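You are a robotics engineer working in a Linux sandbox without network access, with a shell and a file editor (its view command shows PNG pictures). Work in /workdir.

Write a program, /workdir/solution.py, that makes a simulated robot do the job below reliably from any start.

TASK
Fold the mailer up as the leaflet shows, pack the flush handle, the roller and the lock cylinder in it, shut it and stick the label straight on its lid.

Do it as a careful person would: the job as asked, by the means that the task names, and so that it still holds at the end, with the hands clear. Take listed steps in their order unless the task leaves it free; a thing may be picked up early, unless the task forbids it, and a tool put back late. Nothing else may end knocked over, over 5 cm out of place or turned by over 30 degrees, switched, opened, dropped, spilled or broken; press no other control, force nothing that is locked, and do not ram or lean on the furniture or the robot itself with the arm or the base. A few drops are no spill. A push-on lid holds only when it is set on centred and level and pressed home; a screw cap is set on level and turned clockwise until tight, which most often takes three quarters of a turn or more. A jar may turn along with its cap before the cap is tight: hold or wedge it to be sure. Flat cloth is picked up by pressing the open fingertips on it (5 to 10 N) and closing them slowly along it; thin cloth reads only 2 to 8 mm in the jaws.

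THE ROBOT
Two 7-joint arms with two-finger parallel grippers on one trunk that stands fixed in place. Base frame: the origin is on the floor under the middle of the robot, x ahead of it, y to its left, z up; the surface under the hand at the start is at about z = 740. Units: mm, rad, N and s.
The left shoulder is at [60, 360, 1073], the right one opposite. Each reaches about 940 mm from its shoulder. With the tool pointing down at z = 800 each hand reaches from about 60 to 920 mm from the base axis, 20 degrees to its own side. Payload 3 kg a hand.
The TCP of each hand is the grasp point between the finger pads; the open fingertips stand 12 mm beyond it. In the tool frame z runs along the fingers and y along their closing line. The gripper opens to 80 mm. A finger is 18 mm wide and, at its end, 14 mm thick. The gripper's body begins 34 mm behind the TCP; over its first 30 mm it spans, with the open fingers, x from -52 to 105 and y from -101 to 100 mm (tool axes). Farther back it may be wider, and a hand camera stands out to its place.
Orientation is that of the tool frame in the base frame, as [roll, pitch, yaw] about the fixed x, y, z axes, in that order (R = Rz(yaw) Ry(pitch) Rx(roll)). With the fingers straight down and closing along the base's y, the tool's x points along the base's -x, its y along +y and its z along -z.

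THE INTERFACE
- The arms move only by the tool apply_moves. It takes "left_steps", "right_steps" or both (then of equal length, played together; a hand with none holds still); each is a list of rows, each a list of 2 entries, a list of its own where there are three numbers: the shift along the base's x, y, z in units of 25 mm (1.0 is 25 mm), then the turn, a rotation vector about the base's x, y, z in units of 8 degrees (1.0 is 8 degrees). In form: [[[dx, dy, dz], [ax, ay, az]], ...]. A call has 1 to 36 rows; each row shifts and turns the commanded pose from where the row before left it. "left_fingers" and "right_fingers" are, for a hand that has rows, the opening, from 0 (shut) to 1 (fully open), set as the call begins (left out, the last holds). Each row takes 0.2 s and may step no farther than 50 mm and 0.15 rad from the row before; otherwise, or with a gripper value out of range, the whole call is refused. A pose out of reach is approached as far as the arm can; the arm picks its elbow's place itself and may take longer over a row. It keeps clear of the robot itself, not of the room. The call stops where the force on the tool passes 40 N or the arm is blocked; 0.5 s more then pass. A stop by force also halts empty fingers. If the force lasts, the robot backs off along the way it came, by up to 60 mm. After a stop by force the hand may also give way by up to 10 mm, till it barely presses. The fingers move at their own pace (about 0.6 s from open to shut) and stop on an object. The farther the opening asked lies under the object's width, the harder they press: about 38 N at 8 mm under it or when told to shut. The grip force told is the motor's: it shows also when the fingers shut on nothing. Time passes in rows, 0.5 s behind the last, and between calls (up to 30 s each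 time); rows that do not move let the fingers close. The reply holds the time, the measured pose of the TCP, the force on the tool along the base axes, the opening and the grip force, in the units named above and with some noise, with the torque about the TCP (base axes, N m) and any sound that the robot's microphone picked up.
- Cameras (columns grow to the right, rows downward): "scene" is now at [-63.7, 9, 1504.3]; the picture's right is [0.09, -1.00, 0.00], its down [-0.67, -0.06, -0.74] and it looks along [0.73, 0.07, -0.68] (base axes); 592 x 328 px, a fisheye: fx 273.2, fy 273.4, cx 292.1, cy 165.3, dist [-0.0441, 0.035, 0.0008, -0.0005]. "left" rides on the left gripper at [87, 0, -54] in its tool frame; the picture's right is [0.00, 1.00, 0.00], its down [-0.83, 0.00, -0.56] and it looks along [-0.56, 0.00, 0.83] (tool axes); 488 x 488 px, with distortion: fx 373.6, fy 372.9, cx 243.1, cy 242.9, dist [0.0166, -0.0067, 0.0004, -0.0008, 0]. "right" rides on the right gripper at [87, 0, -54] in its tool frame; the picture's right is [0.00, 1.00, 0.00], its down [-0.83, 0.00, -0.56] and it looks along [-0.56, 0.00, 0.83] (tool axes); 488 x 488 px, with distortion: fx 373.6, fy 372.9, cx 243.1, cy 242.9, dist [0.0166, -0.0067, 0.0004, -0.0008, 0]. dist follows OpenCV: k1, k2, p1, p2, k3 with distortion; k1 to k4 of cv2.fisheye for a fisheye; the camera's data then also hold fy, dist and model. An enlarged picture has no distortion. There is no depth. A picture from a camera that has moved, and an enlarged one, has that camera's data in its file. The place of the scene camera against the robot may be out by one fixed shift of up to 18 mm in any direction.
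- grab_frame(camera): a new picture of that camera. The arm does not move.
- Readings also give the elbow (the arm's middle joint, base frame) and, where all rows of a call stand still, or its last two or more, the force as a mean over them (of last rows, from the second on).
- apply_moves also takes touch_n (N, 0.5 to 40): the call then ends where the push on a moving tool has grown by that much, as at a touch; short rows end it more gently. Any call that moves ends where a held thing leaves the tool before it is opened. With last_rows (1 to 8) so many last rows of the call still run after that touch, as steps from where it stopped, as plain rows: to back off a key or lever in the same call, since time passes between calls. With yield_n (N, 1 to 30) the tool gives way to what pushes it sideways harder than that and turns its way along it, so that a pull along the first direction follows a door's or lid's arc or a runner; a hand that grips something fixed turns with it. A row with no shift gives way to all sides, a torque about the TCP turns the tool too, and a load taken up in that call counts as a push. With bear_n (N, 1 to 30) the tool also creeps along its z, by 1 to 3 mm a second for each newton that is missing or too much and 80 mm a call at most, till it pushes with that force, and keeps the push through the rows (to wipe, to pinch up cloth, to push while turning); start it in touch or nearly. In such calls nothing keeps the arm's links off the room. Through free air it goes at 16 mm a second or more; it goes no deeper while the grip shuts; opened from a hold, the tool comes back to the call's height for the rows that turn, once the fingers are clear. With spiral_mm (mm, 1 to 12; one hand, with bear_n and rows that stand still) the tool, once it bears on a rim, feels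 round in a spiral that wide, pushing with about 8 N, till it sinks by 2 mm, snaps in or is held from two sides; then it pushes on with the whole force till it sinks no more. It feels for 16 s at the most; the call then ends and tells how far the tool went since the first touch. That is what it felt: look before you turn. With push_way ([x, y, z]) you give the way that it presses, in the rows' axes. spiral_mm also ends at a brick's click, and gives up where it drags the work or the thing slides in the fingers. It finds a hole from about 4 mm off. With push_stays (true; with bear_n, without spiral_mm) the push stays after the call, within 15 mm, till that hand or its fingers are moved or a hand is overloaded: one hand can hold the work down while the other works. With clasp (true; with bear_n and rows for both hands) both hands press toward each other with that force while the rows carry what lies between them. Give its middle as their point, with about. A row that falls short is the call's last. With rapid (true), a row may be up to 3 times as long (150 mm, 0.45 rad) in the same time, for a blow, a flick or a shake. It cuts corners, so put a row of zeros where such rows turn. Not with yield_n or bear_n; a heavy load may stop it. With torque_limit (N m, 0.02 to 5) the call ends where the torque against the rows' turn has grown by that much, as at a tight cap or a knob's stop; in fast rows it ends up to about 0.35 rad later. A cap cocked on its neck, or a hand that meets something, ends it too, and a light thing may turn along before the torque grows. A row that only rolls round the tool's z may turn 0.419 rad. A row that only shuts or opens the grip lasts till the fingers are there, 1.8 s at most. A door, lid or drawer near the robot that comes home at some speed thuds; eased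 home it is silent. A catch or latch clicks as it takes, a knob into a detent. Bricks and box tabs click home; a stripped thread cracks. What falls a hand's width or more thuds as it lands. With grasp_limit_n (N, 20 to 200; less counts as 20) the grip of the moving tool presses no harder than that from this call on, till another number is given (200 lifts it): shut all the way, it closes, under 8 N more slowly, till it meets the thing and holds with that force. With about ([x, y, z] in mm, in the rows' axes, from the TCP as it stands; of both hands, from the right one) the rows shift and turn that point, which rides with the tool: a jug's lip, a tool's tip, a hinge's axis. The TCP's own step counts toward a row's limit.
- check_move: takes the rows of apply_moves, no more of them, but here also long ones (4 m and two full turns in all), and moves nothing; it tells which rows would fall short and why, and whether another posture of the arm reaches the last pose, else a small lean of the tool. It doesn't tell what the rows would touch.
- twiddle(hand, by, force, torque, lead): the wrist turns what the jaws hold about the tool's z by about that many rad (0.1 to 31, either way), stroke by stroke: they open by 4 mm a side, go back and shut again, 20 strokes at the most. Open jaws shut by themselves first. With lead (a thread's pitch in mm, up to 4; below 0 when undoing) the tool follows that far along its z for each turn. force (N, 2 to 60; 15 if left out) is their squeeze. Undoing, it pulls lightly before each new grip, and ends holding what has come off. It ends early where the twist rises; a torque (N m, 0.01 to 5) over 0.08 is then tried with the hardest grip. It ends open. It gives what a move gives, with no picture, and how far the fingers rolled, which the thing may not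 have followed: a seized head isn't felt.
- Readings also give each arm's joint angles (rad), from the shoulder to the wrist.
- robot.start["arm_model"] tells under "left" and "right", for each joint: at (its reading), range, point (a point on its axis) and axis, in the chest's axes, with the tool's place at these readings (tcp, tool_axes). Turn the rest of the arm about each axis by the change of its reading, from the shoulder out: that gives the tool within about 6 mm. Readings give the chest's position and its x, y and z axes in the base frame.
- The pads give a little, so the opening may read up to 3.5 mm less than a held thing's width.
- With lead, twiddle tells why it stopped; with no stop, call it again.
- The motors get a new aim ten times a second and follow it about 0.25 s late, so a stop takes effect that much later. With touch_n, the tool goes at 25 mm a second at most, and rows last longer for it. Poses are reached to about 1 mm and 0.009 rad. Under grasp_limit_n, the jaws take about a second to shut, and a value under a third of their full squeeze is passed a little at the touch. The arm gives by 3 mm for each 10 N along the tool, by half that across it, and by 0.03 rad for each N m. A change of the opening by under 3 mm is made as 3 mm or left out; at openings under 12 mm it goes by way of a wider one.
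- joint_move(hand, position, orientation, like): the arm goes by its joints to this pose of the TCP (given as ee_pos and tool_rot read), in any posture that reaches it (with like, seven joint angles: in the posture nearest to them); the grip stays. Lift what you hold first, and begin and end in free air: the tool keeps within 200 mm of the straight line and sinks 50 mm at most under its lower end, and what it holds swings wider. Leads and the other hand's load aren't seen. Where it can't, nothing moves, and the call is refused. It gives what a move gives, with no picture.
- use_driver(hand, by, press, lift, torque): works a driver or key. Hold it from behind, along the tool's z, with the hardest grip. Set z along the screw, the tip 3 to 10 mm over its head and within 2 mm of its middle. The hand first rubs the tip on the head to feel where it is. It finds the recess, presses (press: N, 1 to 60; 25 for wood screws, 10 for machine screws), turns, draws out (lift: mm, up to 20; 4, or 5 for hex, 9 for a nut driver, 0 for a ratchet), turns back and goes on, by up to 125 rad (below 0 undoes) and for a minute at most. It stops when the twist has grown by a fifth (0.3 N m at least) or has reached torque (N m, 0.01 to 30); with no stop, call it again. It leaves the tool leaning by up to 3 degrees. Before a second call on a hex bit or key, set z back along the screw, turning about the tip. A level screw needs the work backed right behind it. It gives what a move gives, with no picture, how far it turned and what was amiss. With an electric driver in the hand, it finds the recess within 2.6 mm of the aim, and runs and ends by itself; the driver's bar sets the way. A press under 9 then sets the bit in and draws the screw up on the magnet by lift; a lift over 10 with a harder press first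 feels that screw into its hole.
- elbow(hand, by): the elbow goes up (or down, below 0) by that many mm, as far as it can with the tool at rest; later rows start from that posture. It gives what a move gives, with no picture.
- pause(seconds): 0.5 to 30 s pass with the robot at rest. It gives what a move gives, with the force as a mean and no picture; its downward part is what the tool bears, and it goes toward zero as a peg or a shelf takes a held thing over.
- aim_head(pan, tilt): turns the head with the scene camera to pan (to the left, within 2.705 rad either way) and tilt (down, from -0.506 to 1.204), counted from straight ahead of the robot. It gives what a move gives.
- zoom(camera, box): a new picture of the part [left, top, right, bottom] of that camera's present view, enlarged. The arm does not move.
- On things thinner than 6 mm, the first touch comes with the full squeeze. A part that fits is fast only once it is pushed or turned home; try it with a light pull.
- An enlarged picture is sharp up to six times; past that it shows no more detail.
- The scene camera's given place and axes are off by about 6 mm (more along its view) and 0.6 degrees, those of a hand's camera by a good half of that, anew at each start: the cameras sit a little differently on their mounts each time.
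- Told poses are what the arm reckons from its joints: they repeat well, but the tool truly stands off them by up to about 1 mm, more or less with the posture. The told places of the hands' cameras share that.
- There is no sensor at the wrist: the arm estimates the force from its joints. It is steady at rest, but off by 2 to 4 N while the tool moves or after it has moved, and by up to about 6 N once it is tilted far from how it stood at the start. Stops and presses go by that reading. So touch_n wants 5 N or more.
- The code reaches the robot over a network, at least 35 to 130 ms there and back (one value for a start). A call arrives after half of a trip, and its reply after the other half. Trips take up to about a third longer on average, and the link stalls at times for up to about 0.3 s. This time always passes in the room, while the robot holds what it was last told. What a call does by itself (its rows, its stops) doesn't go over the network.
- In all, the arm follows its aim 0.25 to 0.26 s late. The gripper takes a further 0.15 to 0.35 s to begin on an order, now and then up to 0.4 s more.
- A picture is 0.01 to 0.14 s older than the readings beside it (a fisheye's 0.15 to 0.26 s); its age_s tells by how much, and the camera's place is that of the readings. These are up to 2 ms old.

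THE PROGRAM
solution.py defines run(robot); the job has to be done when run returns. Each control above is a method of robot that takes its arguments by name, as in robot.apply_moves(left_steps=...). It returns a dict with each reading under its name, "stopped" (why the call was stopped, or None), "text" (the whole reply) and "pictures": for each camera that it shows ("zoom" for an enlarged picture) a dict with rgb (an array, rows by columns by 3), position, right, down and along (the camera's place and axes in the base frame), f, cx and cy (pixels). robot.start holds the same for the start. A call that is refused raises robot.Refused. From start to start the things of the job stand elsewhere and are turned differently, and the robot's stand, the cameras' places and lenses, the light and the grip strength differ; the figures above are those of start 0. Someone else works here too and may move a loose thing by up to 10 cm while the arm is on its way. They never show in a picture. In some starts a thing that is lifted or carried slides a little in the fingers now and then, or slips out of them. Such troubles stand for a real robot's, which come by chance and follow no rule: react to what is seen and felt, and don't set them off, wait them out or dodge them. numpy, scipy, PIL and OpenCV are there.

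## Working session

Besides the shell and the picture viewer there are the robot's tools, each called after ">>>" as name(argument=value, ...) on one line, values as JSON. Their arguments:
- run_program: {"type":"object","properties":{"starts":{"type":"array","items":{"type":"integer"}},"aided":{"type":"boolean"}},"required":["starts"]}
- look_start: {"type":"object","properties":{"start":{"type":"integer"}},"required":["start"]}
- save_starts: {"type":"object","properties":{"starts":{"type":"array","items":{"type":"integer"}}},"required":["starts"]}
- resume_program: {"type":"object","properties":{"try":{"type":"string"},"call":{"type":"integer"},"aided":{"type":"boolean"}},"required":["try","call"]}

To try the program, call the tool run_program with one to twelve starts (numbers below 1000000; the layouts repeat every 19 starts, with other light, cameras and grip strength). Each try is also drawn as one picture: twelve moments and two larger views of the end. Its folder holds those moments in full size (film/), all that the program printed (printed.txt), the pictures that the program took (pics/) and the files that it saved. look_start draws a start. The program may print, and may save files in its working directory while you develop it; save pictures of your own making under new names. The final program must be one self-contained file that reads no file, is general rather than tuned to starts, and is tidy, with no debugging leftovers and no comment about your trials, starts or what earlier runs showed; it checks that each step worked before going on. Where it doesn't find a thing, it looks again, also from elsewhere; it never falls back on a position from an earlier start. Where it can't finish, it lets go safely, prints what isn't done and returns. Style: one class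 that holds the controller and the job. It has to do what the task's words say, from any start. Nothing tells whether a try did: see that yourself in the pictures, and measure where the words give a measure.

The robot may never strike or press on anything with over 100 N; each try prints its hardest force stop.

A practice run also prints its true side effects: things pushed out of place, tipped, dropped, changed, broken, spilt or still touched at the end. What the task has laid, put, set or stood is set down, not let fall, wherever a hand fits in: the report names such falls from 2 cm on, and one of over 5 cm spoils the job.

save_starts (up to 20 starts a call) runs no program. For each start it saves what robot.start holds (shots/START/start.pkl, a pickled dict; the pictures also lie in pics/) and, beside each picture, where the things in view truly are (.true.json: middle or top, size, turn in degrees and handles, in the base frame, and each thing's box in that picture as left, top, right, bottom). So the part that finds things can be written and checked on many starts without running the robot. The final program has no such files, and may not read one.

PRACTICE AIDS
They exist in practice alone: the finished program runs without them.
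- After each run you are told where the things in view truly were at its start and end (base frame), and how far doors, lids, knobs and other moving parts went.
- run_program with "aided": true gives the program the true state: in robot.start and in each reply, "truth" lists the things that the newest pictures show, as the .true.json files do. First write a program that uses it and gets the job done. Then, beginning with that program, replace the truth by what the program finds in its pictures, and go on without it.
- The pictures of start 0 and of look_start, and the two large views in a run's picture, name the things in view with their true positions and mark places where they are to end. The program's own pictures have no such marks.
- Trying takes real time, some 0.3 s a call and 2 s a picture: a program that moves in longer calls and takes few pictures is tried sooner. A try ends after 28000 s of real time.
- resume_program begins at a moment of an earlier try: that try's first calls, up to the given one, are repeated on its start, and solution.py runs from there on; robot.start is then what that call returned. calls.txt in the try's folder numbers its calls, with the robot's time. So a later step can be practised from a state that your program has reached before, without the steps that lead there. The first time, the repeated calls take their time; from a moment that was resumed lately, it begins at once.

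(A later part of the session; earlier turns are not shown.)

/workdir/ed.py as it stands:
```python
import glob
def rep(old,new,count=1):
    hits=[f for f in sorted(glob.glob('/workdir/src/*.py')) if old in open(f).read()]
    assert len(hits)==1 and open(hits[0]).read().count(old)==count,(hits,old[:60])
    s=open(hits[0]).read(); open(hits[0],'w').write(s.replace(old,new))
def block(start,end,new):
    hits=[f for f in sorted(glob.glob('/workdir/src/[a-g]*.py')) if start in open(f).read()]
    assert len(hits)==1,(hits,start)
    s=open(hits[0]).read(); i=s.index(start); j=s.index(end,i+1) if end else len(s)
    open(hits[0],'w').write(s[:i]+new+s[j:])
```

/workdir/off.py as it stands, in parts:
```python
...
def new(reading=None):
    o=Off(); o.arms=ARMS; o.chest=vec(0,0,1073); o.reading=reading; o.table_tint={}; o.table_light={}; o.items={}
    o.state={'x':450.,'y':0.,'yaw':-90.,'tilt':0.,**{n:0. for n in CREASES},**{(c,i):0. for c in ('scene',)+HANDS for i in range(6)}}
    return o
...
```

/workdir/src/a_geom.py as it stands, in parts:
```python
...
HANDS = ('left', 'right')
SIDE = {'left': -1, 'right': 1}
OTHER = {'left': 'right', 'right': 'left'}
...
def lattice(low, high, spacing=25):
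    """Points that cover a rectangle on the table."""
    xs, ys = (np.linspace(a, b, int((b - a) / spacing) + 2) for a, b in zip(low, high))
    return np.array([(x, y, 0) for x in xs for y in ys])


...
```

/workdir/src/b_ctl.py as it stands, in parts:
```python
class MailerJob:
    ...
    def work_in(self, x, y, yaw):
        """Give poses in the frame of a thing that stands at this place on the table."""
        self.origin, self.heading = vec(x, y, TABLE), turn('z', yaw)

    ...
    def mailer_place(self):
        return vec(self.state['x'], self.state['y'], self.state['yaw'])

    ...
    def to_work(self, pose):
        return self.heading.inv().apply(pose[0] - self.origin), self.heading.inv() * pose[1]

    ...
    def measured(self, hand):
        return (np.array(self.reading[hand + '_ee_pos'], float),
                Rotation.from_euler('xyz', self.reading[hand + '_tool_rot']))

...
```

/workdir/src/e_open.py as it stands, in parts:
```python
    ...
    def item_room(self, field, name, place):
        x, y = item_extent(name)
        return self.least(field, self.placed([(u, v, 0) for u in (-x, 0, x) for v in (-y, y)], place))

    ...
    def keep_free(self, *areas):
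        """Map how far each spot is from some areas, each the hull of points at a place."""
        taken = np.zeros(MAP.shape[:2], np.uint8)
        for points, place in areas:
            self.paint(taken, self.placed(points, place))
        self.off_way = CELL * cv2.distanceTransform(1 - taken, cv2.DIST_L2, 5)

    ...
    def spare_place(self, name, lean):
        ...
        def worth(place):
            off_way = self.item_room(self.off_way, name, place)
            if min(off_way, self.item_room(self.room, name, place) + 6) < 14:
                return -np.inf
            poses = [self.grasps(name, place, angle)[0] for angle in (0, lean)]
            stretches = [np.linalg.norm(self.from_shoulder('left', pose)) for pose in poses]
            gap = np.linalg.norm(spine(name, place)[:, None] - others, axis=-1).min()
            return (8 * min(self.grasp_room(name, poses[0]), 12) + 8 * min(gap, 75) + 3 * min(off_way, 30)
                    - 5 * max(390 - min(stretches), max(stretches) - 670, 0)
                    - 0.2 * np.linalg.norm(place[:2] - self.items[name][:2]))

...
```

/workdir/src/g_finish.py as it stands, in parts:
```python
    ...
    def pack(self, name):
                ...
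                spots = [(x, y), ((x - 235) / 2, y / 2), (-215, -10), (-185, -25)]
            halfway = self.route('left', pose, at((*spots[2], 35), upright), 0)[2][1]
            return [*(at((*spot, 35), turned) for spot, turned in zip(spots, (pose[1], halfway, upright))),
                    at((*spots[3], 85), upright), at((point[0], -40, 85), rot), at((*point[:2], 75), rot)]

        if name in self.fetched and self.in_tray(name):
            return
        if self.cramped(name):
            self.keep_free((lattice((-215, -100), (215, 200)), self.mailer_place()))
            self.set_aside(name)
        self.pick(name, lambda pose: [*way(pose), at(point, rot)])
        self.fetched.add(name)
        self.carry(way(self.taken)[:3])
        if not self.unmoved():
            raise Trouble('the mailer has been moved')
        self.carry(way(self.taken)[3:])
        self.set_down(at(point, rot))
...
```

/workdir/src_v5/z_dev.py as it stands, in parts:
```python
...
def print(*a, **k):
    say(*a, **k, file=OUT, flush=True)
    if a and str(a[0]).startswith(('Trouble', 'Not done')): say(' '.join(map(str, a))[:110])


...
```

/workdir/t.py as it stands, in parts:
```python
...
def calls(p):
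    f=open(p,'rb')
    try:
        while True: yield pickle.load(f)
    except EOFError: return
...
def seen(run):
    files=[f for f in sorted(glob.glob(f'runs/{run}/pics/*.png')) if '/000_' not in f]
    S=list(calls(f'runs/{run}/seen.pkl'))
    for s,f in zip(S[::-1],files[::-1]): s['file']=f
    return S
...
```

```bash
cd /workdir && python3 - <<'EOF'
from ed import *
rep("self.keep_free((lattice((-215, -100), (215, 200)), self.mailer_place()))","self.keep_free((lattice((-215, -230), (215, 200)), self.mailer_place()))")
rep("""            if min(off_way, self.item_room(self.room, name, place) + 6) < 14:
                return -np.inf
""","""            room = min(off_way, self.item_room(self.room, name, place) + 6)
            if room < 14:
                return room - 1e5
""")
EOF
cat > f3.py <<'EOF'
# first tries of the inner walls: strut data and result
from t import *
import re,os
for d in sorted(glob.glob('runs/%s_start*'%sys.argv[1])):
    C=list(calls(d+'/calls.pkl')); S=list(calls(d+'/seen.pkl'))
    idx=[i for i,c in enumerate(C) if c[4].startswith('raise_flap') and len(c[2].get('left_steps',[]))>=25 and i>4 and C[i-1][4].startswith('raise_flap') and C[i-2][4].startswith('raise_flap')]
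    last=-9
    for i in idx:
        n=C[i][0]
        if n-last<3: continue
        last=n
        T=[s['truth']['mailer'] for s in S if s['view']['n']<n and 'mailer' in s['truth']][-1]
        st=[s['state'] for s in S if s['view']['n']<n][-1]
        nx=[s for s in S if s['view']['n']>n and s['view']['camera']=='scene'][0]['truth']
        o=new(); o.work_in(*T['centre'][:2],T['yaw'])
        hand=max(HANDS,key=lambda h:np.abs(np.array(C[i][2][h+'_steps'])[:,0]).sum())
        def tip(c,h): o.reading=c[3]; p,R=o.to_work(o.measured(h)); return p+R.apply([0,0,12])
        if abs(tip(C[i-1],hand)[0])<170: continue
        a=nx.get('mailer %s inner wall'%hand,{}).get('now')
        F=lambda c,h:o.heading.inv().apply(c[3][h+'_force'])
        print('%-6s'%d.split('start')[1],n,hand[0],'->',a,' | '.join('x%.1f z%.1f F%3.0f%3.0f oz%.1f oF%3.0f'%(abs(tip(c,hand)[0]),tip(c,hand)[2],SIDE[hand]*F(c,hand)[0],F(c,hand)[2],tip(c,OTHER[hand])[2],-SIDE[hand]*F(c,OTHER[hand])[0]) for c in (C[i-4],C[i-3],C[i-1])),'err %.1f %.1f'%(st['x']-T['centre'][0],st['y']-T['centre'][1]))
EOF
python3 f3.py 098; python3 f3.py 093
```

```text
1229   85 r -> 92.1 x247.4 z28.9 F 10  3 oz0.8 oF  9 | x262.9 z1.4 F -0 -0 oz0.8 oF -1 | x199.9 z45.5 F  2 -0 oz0.5 oF  0 err 1.0 -0.5
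1229   104 l -> 92.1 x246.1 z28.4 F 11  2 oz14.3 oF  8 | x261.3 z1.6 F -0 -1 oz14.3 oF -0 | x199.2 z45.8 F  2 -1 oz14.3 oF  2 err 1.5 -0.3
1478   70 r -> 92.2 x245.2 z29.5 F 12  3 oz0.6 oF  8 | x260.8 z2.4 F -0  2 oz0.5 oF -2 | x198.2 z46.5 F  3  1 oz0.8 oF -0 err -0.1 -0.0
1478   89 l -> None x246.3 z28.6 F 13  1 oz14.0 oF  9 | x261.9 z1.3 F -2  1 oz14.2 oF -2 | x199.0 z46.0 F  2 -0 oz14.1 oF  2 err 0.1 0.2
1547   112 r -> 92.1 x247.2 z29.4 F 12  3 oz0.8 oF 12 | x262.0 z1.9 F  1  0 oz0.6 oF  1 | x199.2 z46.3 F  2  1 oz0.6 oF  2 err -0.7 -0.7
1547   131 l -> None x245.7 z28.4 F 10  6 oz13.4 oF 12 | x260.6 z1.4 F -0  3 oz13.6 oF  0 | x198.1 z46.2 F  2  5 oz13.6 oF  0 err -0.6 -0.6
1819   101 r -> 92.1 x245.1 z29.3 F 12  3 oz1.0 oF 12 | x260.8 z2.0 F -0 -1 oz0.9 oF -0 | x198.9 z46.2 F  1 -1 oz0.6 oF  2 err -0.6 0.1
1819   120 l -> None x246.3 z28.7 F 12  3 oz14.2 oF  9 | x261.4 z1.8 F  1 -1 oz14.3 oF  0 | x199.7 z45.8 F  3 -0 oz14.2 oF  2 err -0.3 -0.1
191    72 r -> 92.2 x245.6 z28.8 F 12  5 oz0.4 oF 12 | x261.1 z1.4 F  0  2 oz0.4 oF -0 | x199.0 z45.8 F  2  1 oz0.7 oF  1 err 0.4 0.3
191    91 l -> 92.2 x247.2 z29.3 F 12  2 oz14.4 oF 12 | x263.4 z1.5 F  0  1 oz14.5 oF  1 | x201.0 z46.2 F  2  0 oz14.5 oF  2 err 0.8 1.3
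1974   102 r -> 92.1 x247.8 z28.2 F 14  4 oz0.3 oF 12 | x262.6 z1.2 F -1  1 oz0.2 oF -3 | x200.1 z45.2 F  2  0 oz0.2 oF -0 err 0.3 -1.0
1974   121 l -> 92.1 x245.5 z29.0 F 10  3 oz14.0 oF 11 | x261.7 z1.8 F -1  1 oz14.1 oF -0 | x198.4 z46.1 F  1  2 oz14.1 oF  1 err -0.3 -0.8
2112   117 r -> 6.4 x246.0 z30.7 F 12  3 oz0.7 oF 10 | x261.9 z2.5 F -0  0 oz0.6 oF  0 | x198.6 z46.2 F -1 -0 oz0.7 oF  0 err 0.3 -0.3
2112   137 r -> 92.1 x245.0 z29.4 F 10  3 oz1.0 oF  9 | x261.2 z2.2 F  1  0 oz0.8 oF -1 | x198.7 z45.6 F  3  0 oz0.9 oF  1 err 0.2 -0.4
2112   157 l -> None x245.9 z27.9 F 10  3 oz13.5 oF 12 | x260.9 z1.7 F -1 -0 oz13.6 oF  1 | x198.4 z45.5 F -0  0 oz13.4 oF -0 err 0.6 0.1
2112   179 l -> None x243.3 z28.4 F  3  1 oz14.2 oF  4 | x261.8 z1.2 F -1  0 oz14.5 oF  2 | x199.1 z45.4 F  3  1 oz14.4 oF  2 err 0.4 0.2
2289   104 r -> -0.5 x244.8 z29.7 F 11  2 oz0.6 oF 12 | x261.1 z2.0 F  1 -2 oz0.5 oF -0 | x198.4 z45.6 F  1 -1 oz0.5 oF  0 err 0.4 0.4
2289   124 r -> 92.1 x244.3 z30.0 F 13  4 oz1.0 oF 12 | x261.1 z1.7 F -0 -0 oz1.1 oF  1 | x198.6 z45.9 F  2  0 oz1.1 oF  2 err 0.6 0.5
2289   143 l -> None x246.5 z28.0 F 13  4 oz13.8 oF 11 | x261.7 z1.0 F  1  0 oz13.8 oF  0 | x199.4 z44.6 F  1 -1 oz13.7 oF -1 err -0.2 0.4
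2289   165 l -> None x243.6 z28.0 F  5  2 oz14.1 oF  5 | x261.9 z1.1 F -0  1 oz14.5 oF  0 | x199.8 z45.8 F  2  2 oz14.5 oF  1 err -0.0 0.4
401    110 r -> 92.1 x246.5 z28.9 F 13  4 oz1.0 oF 10 | x260.4 z1.9 F -0  0 oz1.0 oF -1 | x198.2 z45.8 F  2  0 oz0.7 oF  2 err -0.4 1.1
401    129 l -> None x242.9 z28.2 F -1 -1 oz13.7 oF -1 | x262.6 z2.1 F -1  1 oz13.7 oF -1 | x200.4 z45.7 F  3  2 oz13.3 oF  1 err -0.2 1.2
632    133 r -> 92.1 x245.5 z29.4 F 13  4 oz1.5 oF 11 | x261.5 z1.7 F -0  1 oz1.3 oF  0 | x199.2 z46.0 F  3  2 oz1.4 oF  1 err 0.4 0.5
632    152 l -> 92.1 x248.1 z28.6 F 10  2 oz13.9 oF  9 | x263.8 z1.5 F -0  1 oz14.3 oF -0 | x201.1 z45.8 F  2  1 oz14.0 oF  1 err -0.1 1.1
900    102 r -> None x246.3 z29.0 F 13  5 oz0.6 oF 13 | x262.2 z1.5 F -1  2 oz0.5 oF  1 | x198.7 z45.7 F  1  3 oz0.8 oF  4 err -1.3 -0.3
900    121 l -> 92.1 x246.4 z28.3 F 11  5 oz14.1 oF  9 | x261.8 z1.5 F  1  2 oz14.2 oF -1 | x200.0 z46.1 F  4  4 oz14.2 oF -1 err -0.8 0.2
25     103 r -> 92.1 x246.3 z29.9 F 14  4 oz0.6 oF 11 | x261.6 z2.4 F  0  1 oz0.6 oF  1 | x199.0 z46.4 F  4  0 oz0.6 oF -0 err 0.6 -0.4
25     122 l -> None x246.1 z27.3 F 10  4 oz14.1 oF 10 | x261.9 z0.6 F  0 -1 oz14.1 oF  0 | x199.1 z45.6 F  2 -0 oz13.8 oF  2 err 0.1 0.1
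27     112 r -> 92.0 x246.7 z28.3 F 12  4 oz1.0 oF 12 | x262.0 z1.5 F  1  1 oz0.9 oF -0 | x198.7 z45.0 F  4  2 oz0.8 oF  3 err 0.2 -0.1
27     131 l -> 92.1 x246.1 z28.1 F 10  2 oz14.2 oF  8 | x261.6 z1.5 F -0  0 oz14.3 oF -1 | x198.6 z45.5 F  2  2 oz14.3 oF  2 err -0.4 -0.3
30     101 r -> 92.1 x247.0 z28.4 F 13  5 oz0.3 oF 12 | x262.7 z1.3 F  0  1 oz0.3 oF  1 | x200.0 z45.8 F  3  2 oz0.6 oF  1 err 0.0 0.2
30     121 l -> None x246.3 z28.7 F 13  4 oz13.7 oF 14 | x262.1 z1.2 F  0  0 oz13.9 oF  2 | x199.5 z45.4 F  2  1 oz13.7 oF  2 err -0.1 -0.1
33     99 r -> 92.1 x245.7 z28.6 F 13  4 oz0.8 oF 11 | x262.1 z1.8 F  1 -1 oz0.8 oF  0 | x199.7 z45.9 F  2 -0 oz0.3 oF  2 err -0.2 -0.8
33     118 l -> None x245.3 z28.5 F 11  1 oz13.9 oF 10 | x260.3 z1.7 F -0  1 oz14.0 oF -0 | x198.5 z46.1 F  2  0 oz13.9 oF  1 err -0.2 -1.3
35     99 r -> 14.7 x245.5 z30.0 F 14  4 oz0.6 oF 13 | x261.3 z2.4 F  0  1 oz0.7 oF  0 | x198.8 z45.8 F  0 -1 oz0.4 oF -1 err -1.0 -0.5
35     120 r -> 92.0 x243.9 z28.6 F  4  1 oz0.5 oF  5 | x262.7 z1.8 F  0  1 oz0.4 oF -0 | x200.2 z46.2 F  1  2 oz0.3 oF  2 err -0.8 -0.9
35     140 l -> None x241.3 z29.2 F -0 -2 oz13.6 oF  0 | x260.8 z3.3 F  1  1 oz13.8 oF -0 | x199.9 z55.6 F 12 33 oz13.7 oF  9 err -0.7 -0.4
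35     154 l -> None x250.1 z26.7 F  0  1 oz13.8 oF -0 | x250.2 z27.0 F -0  0 oz13.7 oF -1 | x197.7 z46.3 F  2  1 oz13.7 oF  2 err -0.5 -0.9
36     102 r -> 92.1 x246.2 z28.8 F 11  6 oz0.9 oF 11 | x261.6 z1.8 F  1  1 oz0.9 oF  0 | x199.2 z45.8 F  1  2 oz0.7 oF  1 err 0.9 -0.3
36     121 l -> 92.1 x244.8 z28.6 F 12  3 oz13.6 oF 10 | x260.8 z1.5 F  0  1 oz13.6 oF -0 | x198.1 z45.9 F  2  2 oz13.4 oF  1 err 0.2 -0.5
37     99 r -> 92.1 x246.9 z28.6 F 11  3 oz0.7 oF 11 | x262.5 z1.7 F -1 -0 oz0.8 oF  3 | x200.2 z45.7 F  2  2 oz0.6 oF  2 err 0.3 -0.7
37     118 l -> 92.1 x245.8 z28.7 F  9  4 oz13.5 oF  8 | x262.1 z2.0 F -0  2 oz13.6 oF  0 | x198.7 z46.5 F  2  1 oz13.5 oF  1 err -0.3 -0.7
38     105 r -> None x248.2 z28.7 F 14  6 oz0.7 oF 13 | x263.5 z1.9 F  2  1 oz0.7 oF -1 | x200.6 z45.6 F  3  3 oz0.3 oF  2 err -0.1 -1.8
38     124 l -> 92.2 x244.4 z29.3 F 13  5 oz14.1 oF 11 | x261.1 z2.1 F  0  3 oz14.2 oF  2 | x198.5 z46.2 F  3  2 oz14.1 oF  2 err 0.1 -0.7
42     100 r -> 92.1 x244.8 z28.6 F 11  3 oz1.8 oF  8 | x260.8 z1.7 F  0  1 oz1.4 oF -3 | x197.5 z45.9 F  2  2 oz1.8 oF -1 err 2.0 -0.2
42     120 l -> 92.1 x247.6 z29.9 F 10  2 oz13.3 oF  9 | x262.5 z1.4 F  0  0 oz13.4 oF -0 | x200.0 z46.4 F  0  0 oz13.4 oF  1 err 1.8 -0.1
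47     113 r -> 11.8 x245.3 z29.4 F 12  2 oz0.8 oF 12 | x261.9 z1.6 F -0  0 oz0.5 oF -0 | x198.4 z46.0 F -1 -1 oz0.3 oF -0 err 0.2 -0.2
47     133 r -> 92.1 x244.2 z28.6 F  4 -1 oz0.4 oF  6 | x261.9 z2.1 F -1  1 oz0.8 oF  0 | x199.8 z46.1 F  2 -0 oz0.4 oF  2 err -0.3 -0.1
47     152 l -> None x246.7 z28.6 F 10  3 oz13.8 oF  8 | x262.5 z1.5 F  0  1 oz13.9 oF -2 | x199.6 z45.5 F  1  1 oz14.0 oF -1 err 0.2 -0.0
50     116 r -> 92.1 x246.4 z29.5 F  9  4 oz0.8 oF 13 | x261.7 z1.6 F -0  2 oz0.8 oF  2 | x198.9 z45.9 F  2  2 oz0.9 oF  3 err 0.2 0.1
50     136 l -> 92.2 x246.3 z29.3 F 13  1 oz14.0 oF  9 | x262.1 z2.0 F  1  0 oz13.9 oF -0 | x200.0 z46.9 F  5  2 oz14.0 oF  2 err -0.2 0.4
```

```bash
cd /workdir && ls && wc -l src/*.py && cat exp.py && cat build.py
```

```text
b1.py
b10.py
b11.py
b2.py
b3.py
b4.py
b5.py
b6.py
b7.py
b8.py
b9.py
build.py
c1.py
c2.py
c3.py
c4.py
c5.py
crop.py
d1.py
dev.py
e1.py
e2.py
e3.py
e4.py
e5.py
ed.py
edges.json
exp.py
f1.py
f2.py
f3.py
ik.py
lg.sh
lib0.py
lib1.py
lk.py
mock.py
model.py
mont.py
ms.sh
o1.txt
o2.txt
off.py
opt1.py
p1.py
p2.py
p3.py
pics
runs
shots
solution.py
src
src_v1
src_v2
src_v3
src_v4
src_v5
start0
t.py
t1.py
t2.py
t3.py
t4.py
t5.py
t6.py
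t7.py
v
v.png
   301 src/a_geom.py
   273 src/b_ctl.py
   276 src/c_see.py
   157 src/d_things.py
   372 src/e_open.py
   294 src/f_fold.py
   340 src/g_finish.py
   177 src/z_dev.py
  2190 total
def script(j):
    j.peel_label()
    j.picture('right')
    j.look()
    way = j.laying(52, j.hold)
    j.travel({'right': way})
    j.view_from('left', (15, 0, 75), turn('y', -40) * ALONG['left'], 340)
    def snap(tag):
        r = j.robot.zoom(camera='left', box=[144, 144, 344, 344]); t = j.robot.fresh.get('label')
        print(tag, j.robot.n, t and (j.to_work((vec(*t['centre']), ACROSS))[0], t['tilt'], t.get('size')), j.force('right'))
    j.move({'right': way[1]}, step=10, wait=5)
    for i in range(2, 7):
        j.move({'right': way[i]}, step=4, wait=2, loose=True)
        if i > 3: snap(i)
    j.move({'right': way[7]}, {'right': 16}, wait=3, loose=True); snap('open')
    for p in between(way[7], way[8], 2) + between(way[8], way[9], 2):
        j.move({'right': p}, step=4, loose=True); snap('back')
    j.move({'right': shifted(j.now('right'), dz=50)}); snap('up')
    j.hold = None
    j.press_label()
    j.label_on_lid()
import sys,glob,base64,zlib,pickle
# build.py [run ckname] | build.py final
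core=''.join(open(f).read() for f in sorted(glob.glob('/workdir/src/[a-g]_*.py')))
if sys.argv[1:]==['final']: s=core
else:
    ck=''
    if len(sys.argv)>2:
        f=glob.glob('/workdir/runs/%s/ck_%s.pkl'%(sys.argv[1],sys.argv[2]))[0]
        ck=base64.b64encode(zlib.compress(open(f,'rb').read())).decode(); print(f,'call',pickle.load(open(f,'rb'))['n'])
    s=core+open('/workdir/src/z_dev.py').read()+'\nVERBOSE = False\n'+open('/workdir/exp.py').read()+'\nCHECKPOINT = %r\n'%ck
compile(s,'solution.py','exec'); open('/workdir/solution.py','w').write(s)
```

```bash
cd /workdir && cat src/g_finish.py
```

```text
    # ---- the lid's flaps

    @staticmethod
    def on_lid(lid, pose):
        """A pose given in the lid's frame: from its crease, y runs along it and z inward."""
        rot = turn('x', 90 + lid)
        return LID_CREASE + rot.apply(pose[0]), rot * pose[1]

    def lid_angle(self):
        return self.state['lid'] + self.state['back'] - 90

    def hold_tray(self, hand):
        """Hold the front wall; once a wing is folded, the hand stays upright to be clear of it."""
        self.hold_front(hand, *((45, 52, 0) if self.state['left wing'] > 45 else ()))

    def fold_tuck(self):
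        """Bend the tuck flap inward and the lid back, so that the hand stays nearly upright."""
        def pose(lid, tuck):
            along, side = vec(0, cos(tuck), sin(tuck)), vec(-1, 0, 0)
            rot = axes(-cos(20) * along - sin(20) * side, cos(20) * side - sin(20) * along)
            return self.on_lid(lid, (vec(-35, 109.5, 0) + 36 * along, rot))

        start, bent, rest = (self.lid_angle(), self.state['tuck']), (-92, 115), (-54, 68)
        self.hold_tray('right')
        self.overbend('left', [pose(*angles) for angles in np.linspace(start, bent, 13)],
                      [pose(*angles) for angles in np.linspace(bent, rest, 5)[1:]], 50, 40, 55)
        self.state.update(lid=rest[0], tuck=rest[1])
        self.let_go('right', 24)

    def fold_wing(self, hand):
        """Sweep a wing of the lid inward with the shut fingertips."""
        s, lid = SIDE[hand], self.lid_angle()
        rot = turn('z', s * 10) * turn('y', s * 45) * ACROSS

        def pose(angle, radius=40):
            corner = np.interp(angle, (120, 145), (14, -14))
            point = (s * (97 + radius * cos(angle) + 1.5 * sin(angle)), 58, radius * sin(angle) - 1.5 * cos(angle))
            return self.on_lid(lid, at(point, rot, (0, s * corner, 12)))

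        sweep = [pose(angle) for angle in np.linspace(0, 154, 18)]
        self.hold_tray(OTHER[hand])
        self.travel({hand: [shifted(pose(-12, 62), dz=50), *sweep]}, {hand: 0})
        self.move({hand: [back(pose(-12, 62), 8), pose(-12, 42)]}, step=20)
        self.move({hand: sweep}, step=8, wait=50)
        self.state[f'{hand} wing'] = 88
        self.move({hand: [*(pose(angle) for angle in np.linspace(154, 75, 6)[1:]), back(pose(75), 70)]})
        self.let_go(OTHER[hand], 24)

    # ---- packing

    def in_tray(self, name):
        """Whether the left hand's camera shows a good part of an item in the tray."""
        view = self.view_from('left', (0, 0, 0), turn('x', -22) * ACROSS, 300)
        floor = self.placed(lattice((-100, -52), (100, 52), 2), self.mailer_place())[None, :, :2]
        area = 4 * self.from_above(view, self.looks_like(view, name) * ~view['hidden'], floor, 12).sum()
        return area > 0.5 * ITEMS[name][0] * ITEMS[name][1]

    def pack(self, name):
        """Carry an item low over the table to the tray's front or side, and from there over its wall."""
        point, rot, slack, nudge = BERTHS[name]
        upright = axes([0, 0, -1], rot.apply([1, 0, 0]))

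        def way(pose):
            x, y, _ = pose[0]
            if y < -100 and x > -160:
                spots = [(x, min(y, -150))] * 4
            else:
                x = min(x, -235) if y > -100 else x
                spots = [(x, y), ((x - 235) / 2, y / 2), (-215, -10), (-185, -25)]
            halfway = self.route('left', pose, at((*spots[2], 35), upright), 0)[2][1]
            return [*(at((*spot, 35), turned) for spot, turned in zip(spots, (pose[1], halfway, upright))),
                    at((*spots[3], 85), upright), at((point[0], -40, 85), rot), at((*point[:2], 75), rot)]

        if name in self.fetched and self.in_tray(name):
            return
        if self.cramped(name):
            self.keep_free((lattice((-215, -230), (215, 200)), self.mailer_place()))
            self.set_aside(name)
        self.pick(name, lambda pose: [*way(pose), at(point, rot)])
        self.fetched.add(name)
        self.carry(way(self.taken)[:3])
        if not self.unmoved():
            raise Trouble('the mailer has been moved')
        self.carry(way(self.taken)[3:])
        self.set_down(at(point, rot))
        self.move({'left': shifted(self.now('left'), dy=nudge)}, step=8, strict=False)
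        self.move(jaws={'left': self.opening('left') + slack}, wait=3, loose=True)
        self.move({'left': [at((point[0], -10, 85), rot), at((point[0], -35, 120), upright)]}, step=15, loose=True)
        if not self.in_tray(name):
            raise Trouble(f'the {name} is not in the tray')

    # ---- shutting

    def raise_lid(self):
        """Push the lid upright from behind while the other hand holds the tray."""
        holder = self.far_hand()
        hand, s = OTHER[holder], -SIDE[holder]
        start, rot = self.lid_angle(), turn('x', -30) * turn('y', s * 12) * ALONG[hand]

        def pose(lid, gap=0):
            deep = np.interp(lid, (-36, -28), (8, 0))
            point, _ = self.on_lid(lid, (vec(s * 45, 101.5 + deep, -1.5 - gap), rot))
            return at(point, rot, (0, s * 14, 12 - deep))

        push = [pose(lid) for lid in np.linspace(start, 5, 12)]
        self.hold_tray(holder)
        self.travel({hand: [back(pose(start, 14), 70), *push]}, {hand: 0})
        self.move({hand: pose(start, 14)}, step=20)
        self.move({hand: push}, step=10, wait=40)
        self.state.update(lid=-15, tuck=60)
        self.move({hand: [*(pose(lid) for lid in np.linspace(5, -27, 4)[1:]), back(pose(-27), 70)]})
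        self.let_go(holder, 24, 32)
        self.move({holder: [shifted(self.now(holder), dx, -40) for dx in (0, -s * 50)]})

    def shut_lid(self):
        """Lead the tuck in behind the front wall and press the lid home.

        The hand sits astride the lid's far crease, one fingertip on the tuck and one on the
        lid. The tuck is bent no more than it must be: its spring is what keeps the lid shut.
        """
        hand = OTHER[self.far_hand()]
        s, lid = SIDE[hand], self.lid_angle()

        def astride(lid, tuck, reach):
            point = vec(s * 20, 109.5 + reach * cos(tuck) + 1.5 * sin(tuck), reach * sin(tuck) - 1.5 * cos(tuck))
            rot = turn('x', max(lid - np.degrees(np.arccos((point[2] + 1.5) / 70)), -40)) * ALONG[hand]
            return at(self.on_lid(lid, (point, rot))[0], rot, (0, s * 35, 12))

        def pressing(lid, pitch, dz=0):
            rot = turn('x', pitch) * ALONG[hand]
            return shifted(at(self.on_lid(lid, (vec(s * 20, 37, -1.5), rot))[0], rot, (0, -s * 40, 12)), dz=dz)

        if lid < 66:
            way = [(lid, self.state['tuck'] - 10, 40), (np.clip(lid + 3, 12, 66), 100, 40),
                   (np.clip(lid + 5, 30, 66), 114, 40), (66, 114, 40), (77, 108, 24)]
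            path = [astride(*values) for ends in zip(way, way[1:]) for values in np.linspace(*ends, 9)[1:]]
            self.approach({hand: [back(astride(*way[0]), 45), *path[::4], pressing(91, -10)]}, {hand: 70})
            self.move({hand: astride(*way[0])}, step=20)
            self.state['lid'] = 40
            self.move({hand: path}, step=8, loose=True)
        else:
            self.approach({hand: [pressing(79, 2, 40), pressing(91, -10)]}, {hand: 80})
        self.move({hand: pressing(79, 2)}, {hand: 80}, step=4, wait=2, loose=True)
        self.move({hand: [pressing(83, -10), pressing(91, -10, -3)]}, step=4, wait=50, loose=True)
        self.state.update({'lid': 90, 'tuck': 90, 'left wing': 90, 'right wing': 90})
        self.move({hand: shifted(self.now(hand), dz=60)}, step=10, loose=True)

    # ---- the label

    @staticmethod
    def slanted(rise, hold):
        """A hand that comes at the label from the front, by so many degrees over the level."""
        swing, side = hold
        toward, right = vec(0, -cos(rise), sin(rise)), vec(1, 0, 0)
        return axes(-cos(swing) * toward - sin(swing) * right, side * (cos(swing) * right - sin(swing) * toward))

    def on_label(self, bend, angle, rise, hold, opening=0):
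        """The lower pad under the label's near end, which stands up at an angle from where it bends."""
        rot = self.slanted(rise, hold)
        return at(vec(*bend) + LABEL_END * vec(0, -cos(angle), sin(angle)), rot,
                  (0, -np.sign(rot.apply([0, 1, 0])[2]) * opening / 2, -2.5))

    def laying(self, rise, hold):
        """The hand's way down as it lays the label, whose far edge stays where it meets the lid.

        The hand ends low and steep, so that most of the label lies flat and takes hold.
        """
        return [self.on_label((18, y, LID_CREASE[2] + height), max(rise, steep), max(rise, steep), hold)
                for y, height, steep in ((14, 98, 0), (14, 62, 0), (14, 50, 0), (0, 36, 0), (-8, 22, 60),
                                         (-12, 12, 68), (-13, -6, 70), (-46, 0, 70))]

    def peel_label(self):
        """Lift the end of the label that sticks out of the feeder with one finger, pinch it, and peel it up."""
        def on_end(rise, hold, share, opening, dy=0, dz=0):
            bend = (0, LABEL_END - LABEL[1] / 2 + dy, LABEL_HEIGHT + dz)
            return self.seen_from(self.label, self.on_label(bend, share * rise, rise, hold, opening))

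        def path(rise, hold):
            under = on_end(rise, hold, 0, 56, -4, -10)
            return [back(under, 45), under, *(on_end(rise, hold, 1, 0, *shift)
                                              for shift in ((0, 0), (1, 12), (6, 30), (18, 55), (32, 90)))]

        self.seek_label()
        later = {hold: self.best_ease('right', self.laying(64, hold)) for hold in HOLDS}
        ways = sorted(itertools.product((48, 58, 68), HOLDS),
                      key=lambda way: way[0] / 100 - min(self.best_ease('right', path(*way)), later[way[1]]))
        for rise, hold in ways[:5]:
            if self.suit('right', path(rise, hold)):
                break
        else:
            raise Trouble('the label is out of reach')
        self.travel({'right': path(rise, hold)}, {'right': 56})
        place = self.find_label(self.picture('right'), LABEL_HEIGHT)
        if place is not None:
            if apart(place, self.label) > 25:
                raise Trouble('the label has been moved')
            self.label = place
        self.move({'right': path(rise, hold)[:2]}, step=8, touch_n=12)
        self.move({'right': [on_end(rise, hold, share, 56) for share in (0, 0.25, 0.5)]}, step=3)
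        for share, opening in ((0.7, 44), (0.8, 30), (0.85, 14)):
            self.move({'right': on_end(rise, hold, share, opening)}, {'right': opening}, step=4, wait=2, loose=True)
        self.hold = hold
        self.move({'right': on_end(rise, hold, 1, 0)}, {'right': 0}, wait=4, strict=False, loose=True)
        self.move({'right': path(rise, hold)[3:]}, {'right': 0}, step=6)
        if self.opening('right') < 0.1:
            raise Trouble('the label is not in the fingers')

    def lay_label(self):
        """Set the label's far edge on the lid, roll the rest down after it, and draw the finger off."""
        way = max((self.laying(rise, self.hold) for rise in (52, 58, 64)),
                  key=lambda way: self.best_ease('right', way, 0.5))
        self.approach({'right': way}, {'right': 0})
        self.move({'right': way[1]}, step=10, wait=5)
        self.move({'right': way[2:6]}, step=4, loose=True)
        self.move({'right': way[6]}, step=1.5, touch_n=6, strict=False, loose=True)
        parted = shifted(self.now('right'), dy=8, dz=4)
        self.move({'right': parted}, {'right': 16}, wait=3, loose=True)
        self.move({'right': shifted(parted, dy=-40)}, step=4, loose=True)
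        self.move({'right': shifted(parted, dy=-40, dz=50)})

    def label_on_lid(self):
        """The label's place on the lid, or None."""
        lid = np.zeros(MAP.shape[:2], np.uint8)
        self.paint(lid, self.placed(corners((-80, -40, 0), (80, 40, 0)), self.mailer_place()))
        self.park(*HANDS)
        return self.find_label(self.mailer_picture(), LID_CREASE[2], lid)

    def put_label_on(self):
        """Peel the label off the feeder, unless it is on the finger still, and lay it on the lid."""
        if self.label_on_lid() is None:
            if self.hold is None or self.find_label(self.table_picture(), LABEL_HEIGHT) is not None:
                self.hold = None
                self.peel_label()
            self.lay_label()
            if self.label_on_lid() is None:
                raise Trouble('the label is not on the lid')
        self.hold = None

    def press_label(self):
        """Dab the label down from its far end to its near one."""
        place = self.label_on_lid()
        if place is None:
            raise Trouble('the label is not on the lid')
        x, y, _ = self.seen_from(place, (vec(0, 0, 0), ACROSS))[0]
        dabs = [at((x, y + dy, 57.5 + 0.03 * dy), ACROSS) for dy in (36, 18, 0, -18, -36)]
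        self.approach({'right': [shifted(dabs[0], dz=35), *dabs]}, {'right': 24})
        for dab in dabs:
            self.move({'right': shifted(dab, dz=9)}, step=15)
            self.move({'right': dab}, step=2, touch_n=8, strict=False)
            self.move({'right': shifted(dab, dz=9)}, step=5)

    # ---- the job

    def steps(self):
        """Each step's name and action, and the least angles that creases must have after it."""
        return [
            ('finding the blank', self.survey, {}),
            ('making room', self.make_room, {}),
            *((f'creasing the {hand} inner wall', partial(self.raise_flap, hand, 'inner'), {f'{hand} inner': 70})
              for hand in HANDS[::-1]),
            ('creasing the front wall', self.rock_forward, {'front': 36}),
            *((f'folding the {hand} back ear', partial(self.raise_flap, hand, 'back ear'), {f'{hand} back ear': 72})
              for hand in HANDS[::-1]),
            ('raising the front wall', self.bend_front_wall, {'front': 64}),
            ('standing the front wall upright', self.crank_front_wall,
             {'front': 79, 'left front ear': -40, 'right front ear': -40}),
            *((f'folding the {hand} front ear', partial(self.fold_front_ear, hand), {f'{hand} front ear': 62})
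              for hand in HANDS),
            ('rolling up the right side', self.fold_right_side,
             {'tilt': -5, 'back': 75, 'right outer': 75, 'right top': 65}),
            ('rolling up the left side', self.fold_left_side, {'left outer': 75, 'left top': 65}),
            ('folding the tuck', self.fold_tuck, {'lid': -75, 'tuck': 52}),
            *((f'folding the {hand} wing', partial(self.fold_wing, hand), {f'{hand} wing': 74}) for hand in HANDS),
            *((f'packing the {name}', partial(self.pack, name), {}) for name in ITEMS),
            ('raising the lid', self.raise_lid, {'lid': -32, 'tuck': 40}),
            ('shutting the lid', self.shut_lid, {'lid': 82}),
            ('sticking the label on', self.put_label_on, {}),
            ('pressing the label down', self.press_label, {}),
        ]

    def review(self, goals):
        """Look at the mailer with the hands out of the way; returns the creases that fall short."""
        self.park(*HANDS)
        more = []
        if 'lid' in goals:
            lean = np.interp(self.state['lid'], (40, 80), (21, 36))
            more = [self.view_from('left', (0, 30, 70), turn('y', -lean) * ALONG['left'], 340)]
            self.park('left')
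        self.look([name for name in goals if name not in self.locked], more)
        return [name for name, angle in goals.items() if self.state[name] < angle]

    def get_clear(self):
        """Put back an item that is carried, let go of the mailer, and park the hands."""
        self.settle(*HANDS)
        taken, self.taken = self.taken, None
        if taken and self.opening('left') > 10:
            low = self.now('left')[0][0] < -200
            with suppress(Trouble):
                self.carry(self.route('left', self.now('left'), shifted(taken, dz=30), 30 if low else None))
                self.set_down(taken)
        hands = [hand for hand in HANDS if not self.parked(hand) and (hand == 'left' or self.hold is None)]
        self.move(jaws={hand: np.clip(self.opening(hand) + 16, 28, 80) for hand in hands if self.grips(hand)},
                  wait=2, strict=False, loose=True)
        for hand in hands:
            if self.now(hand)[0][2] < self.mailer_points()[:, 2].max() - TABLE + 25:
                self.move({hand: back(self.now(hand), 50)}, step=15, strict=False, loose=True)
        self.park(*HANDS)

    def attempt(self, name, action, goals):
        """Do a step, and again if it did not work; returns whether it is done."""
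        for again in range(6):
            try:
                if again:
                    self.get_clear()
                    if self.backdrop and not self.review(goals) and goals:
                        return True
                action()
                short = self.review(goals)
                if not short:
                    return True
                print(f'Trouble in {name}: not folded far enough: {", ".join(short)}')
            except (Trouble, self.robot.Refused) as trouble:
                print(f'Trouble in {name}: {trouble}')
        return False

    def run(self):
        steps = self.steps()
        while steps and self.attempt(*steps[0]):
            steps.pop(0)
        if steps:
            self.hold = None
            with suppress(Trouble, self.robot.Refused):
                self.get_clear()
                self.move(jaws=dict.fromkeys(HANDS, 40), wait=2, loose=True)
            print('Not done:', ', '.join(name for name, _, _ in steps))


def run(robot):
    MailerJob(robot).run()
```

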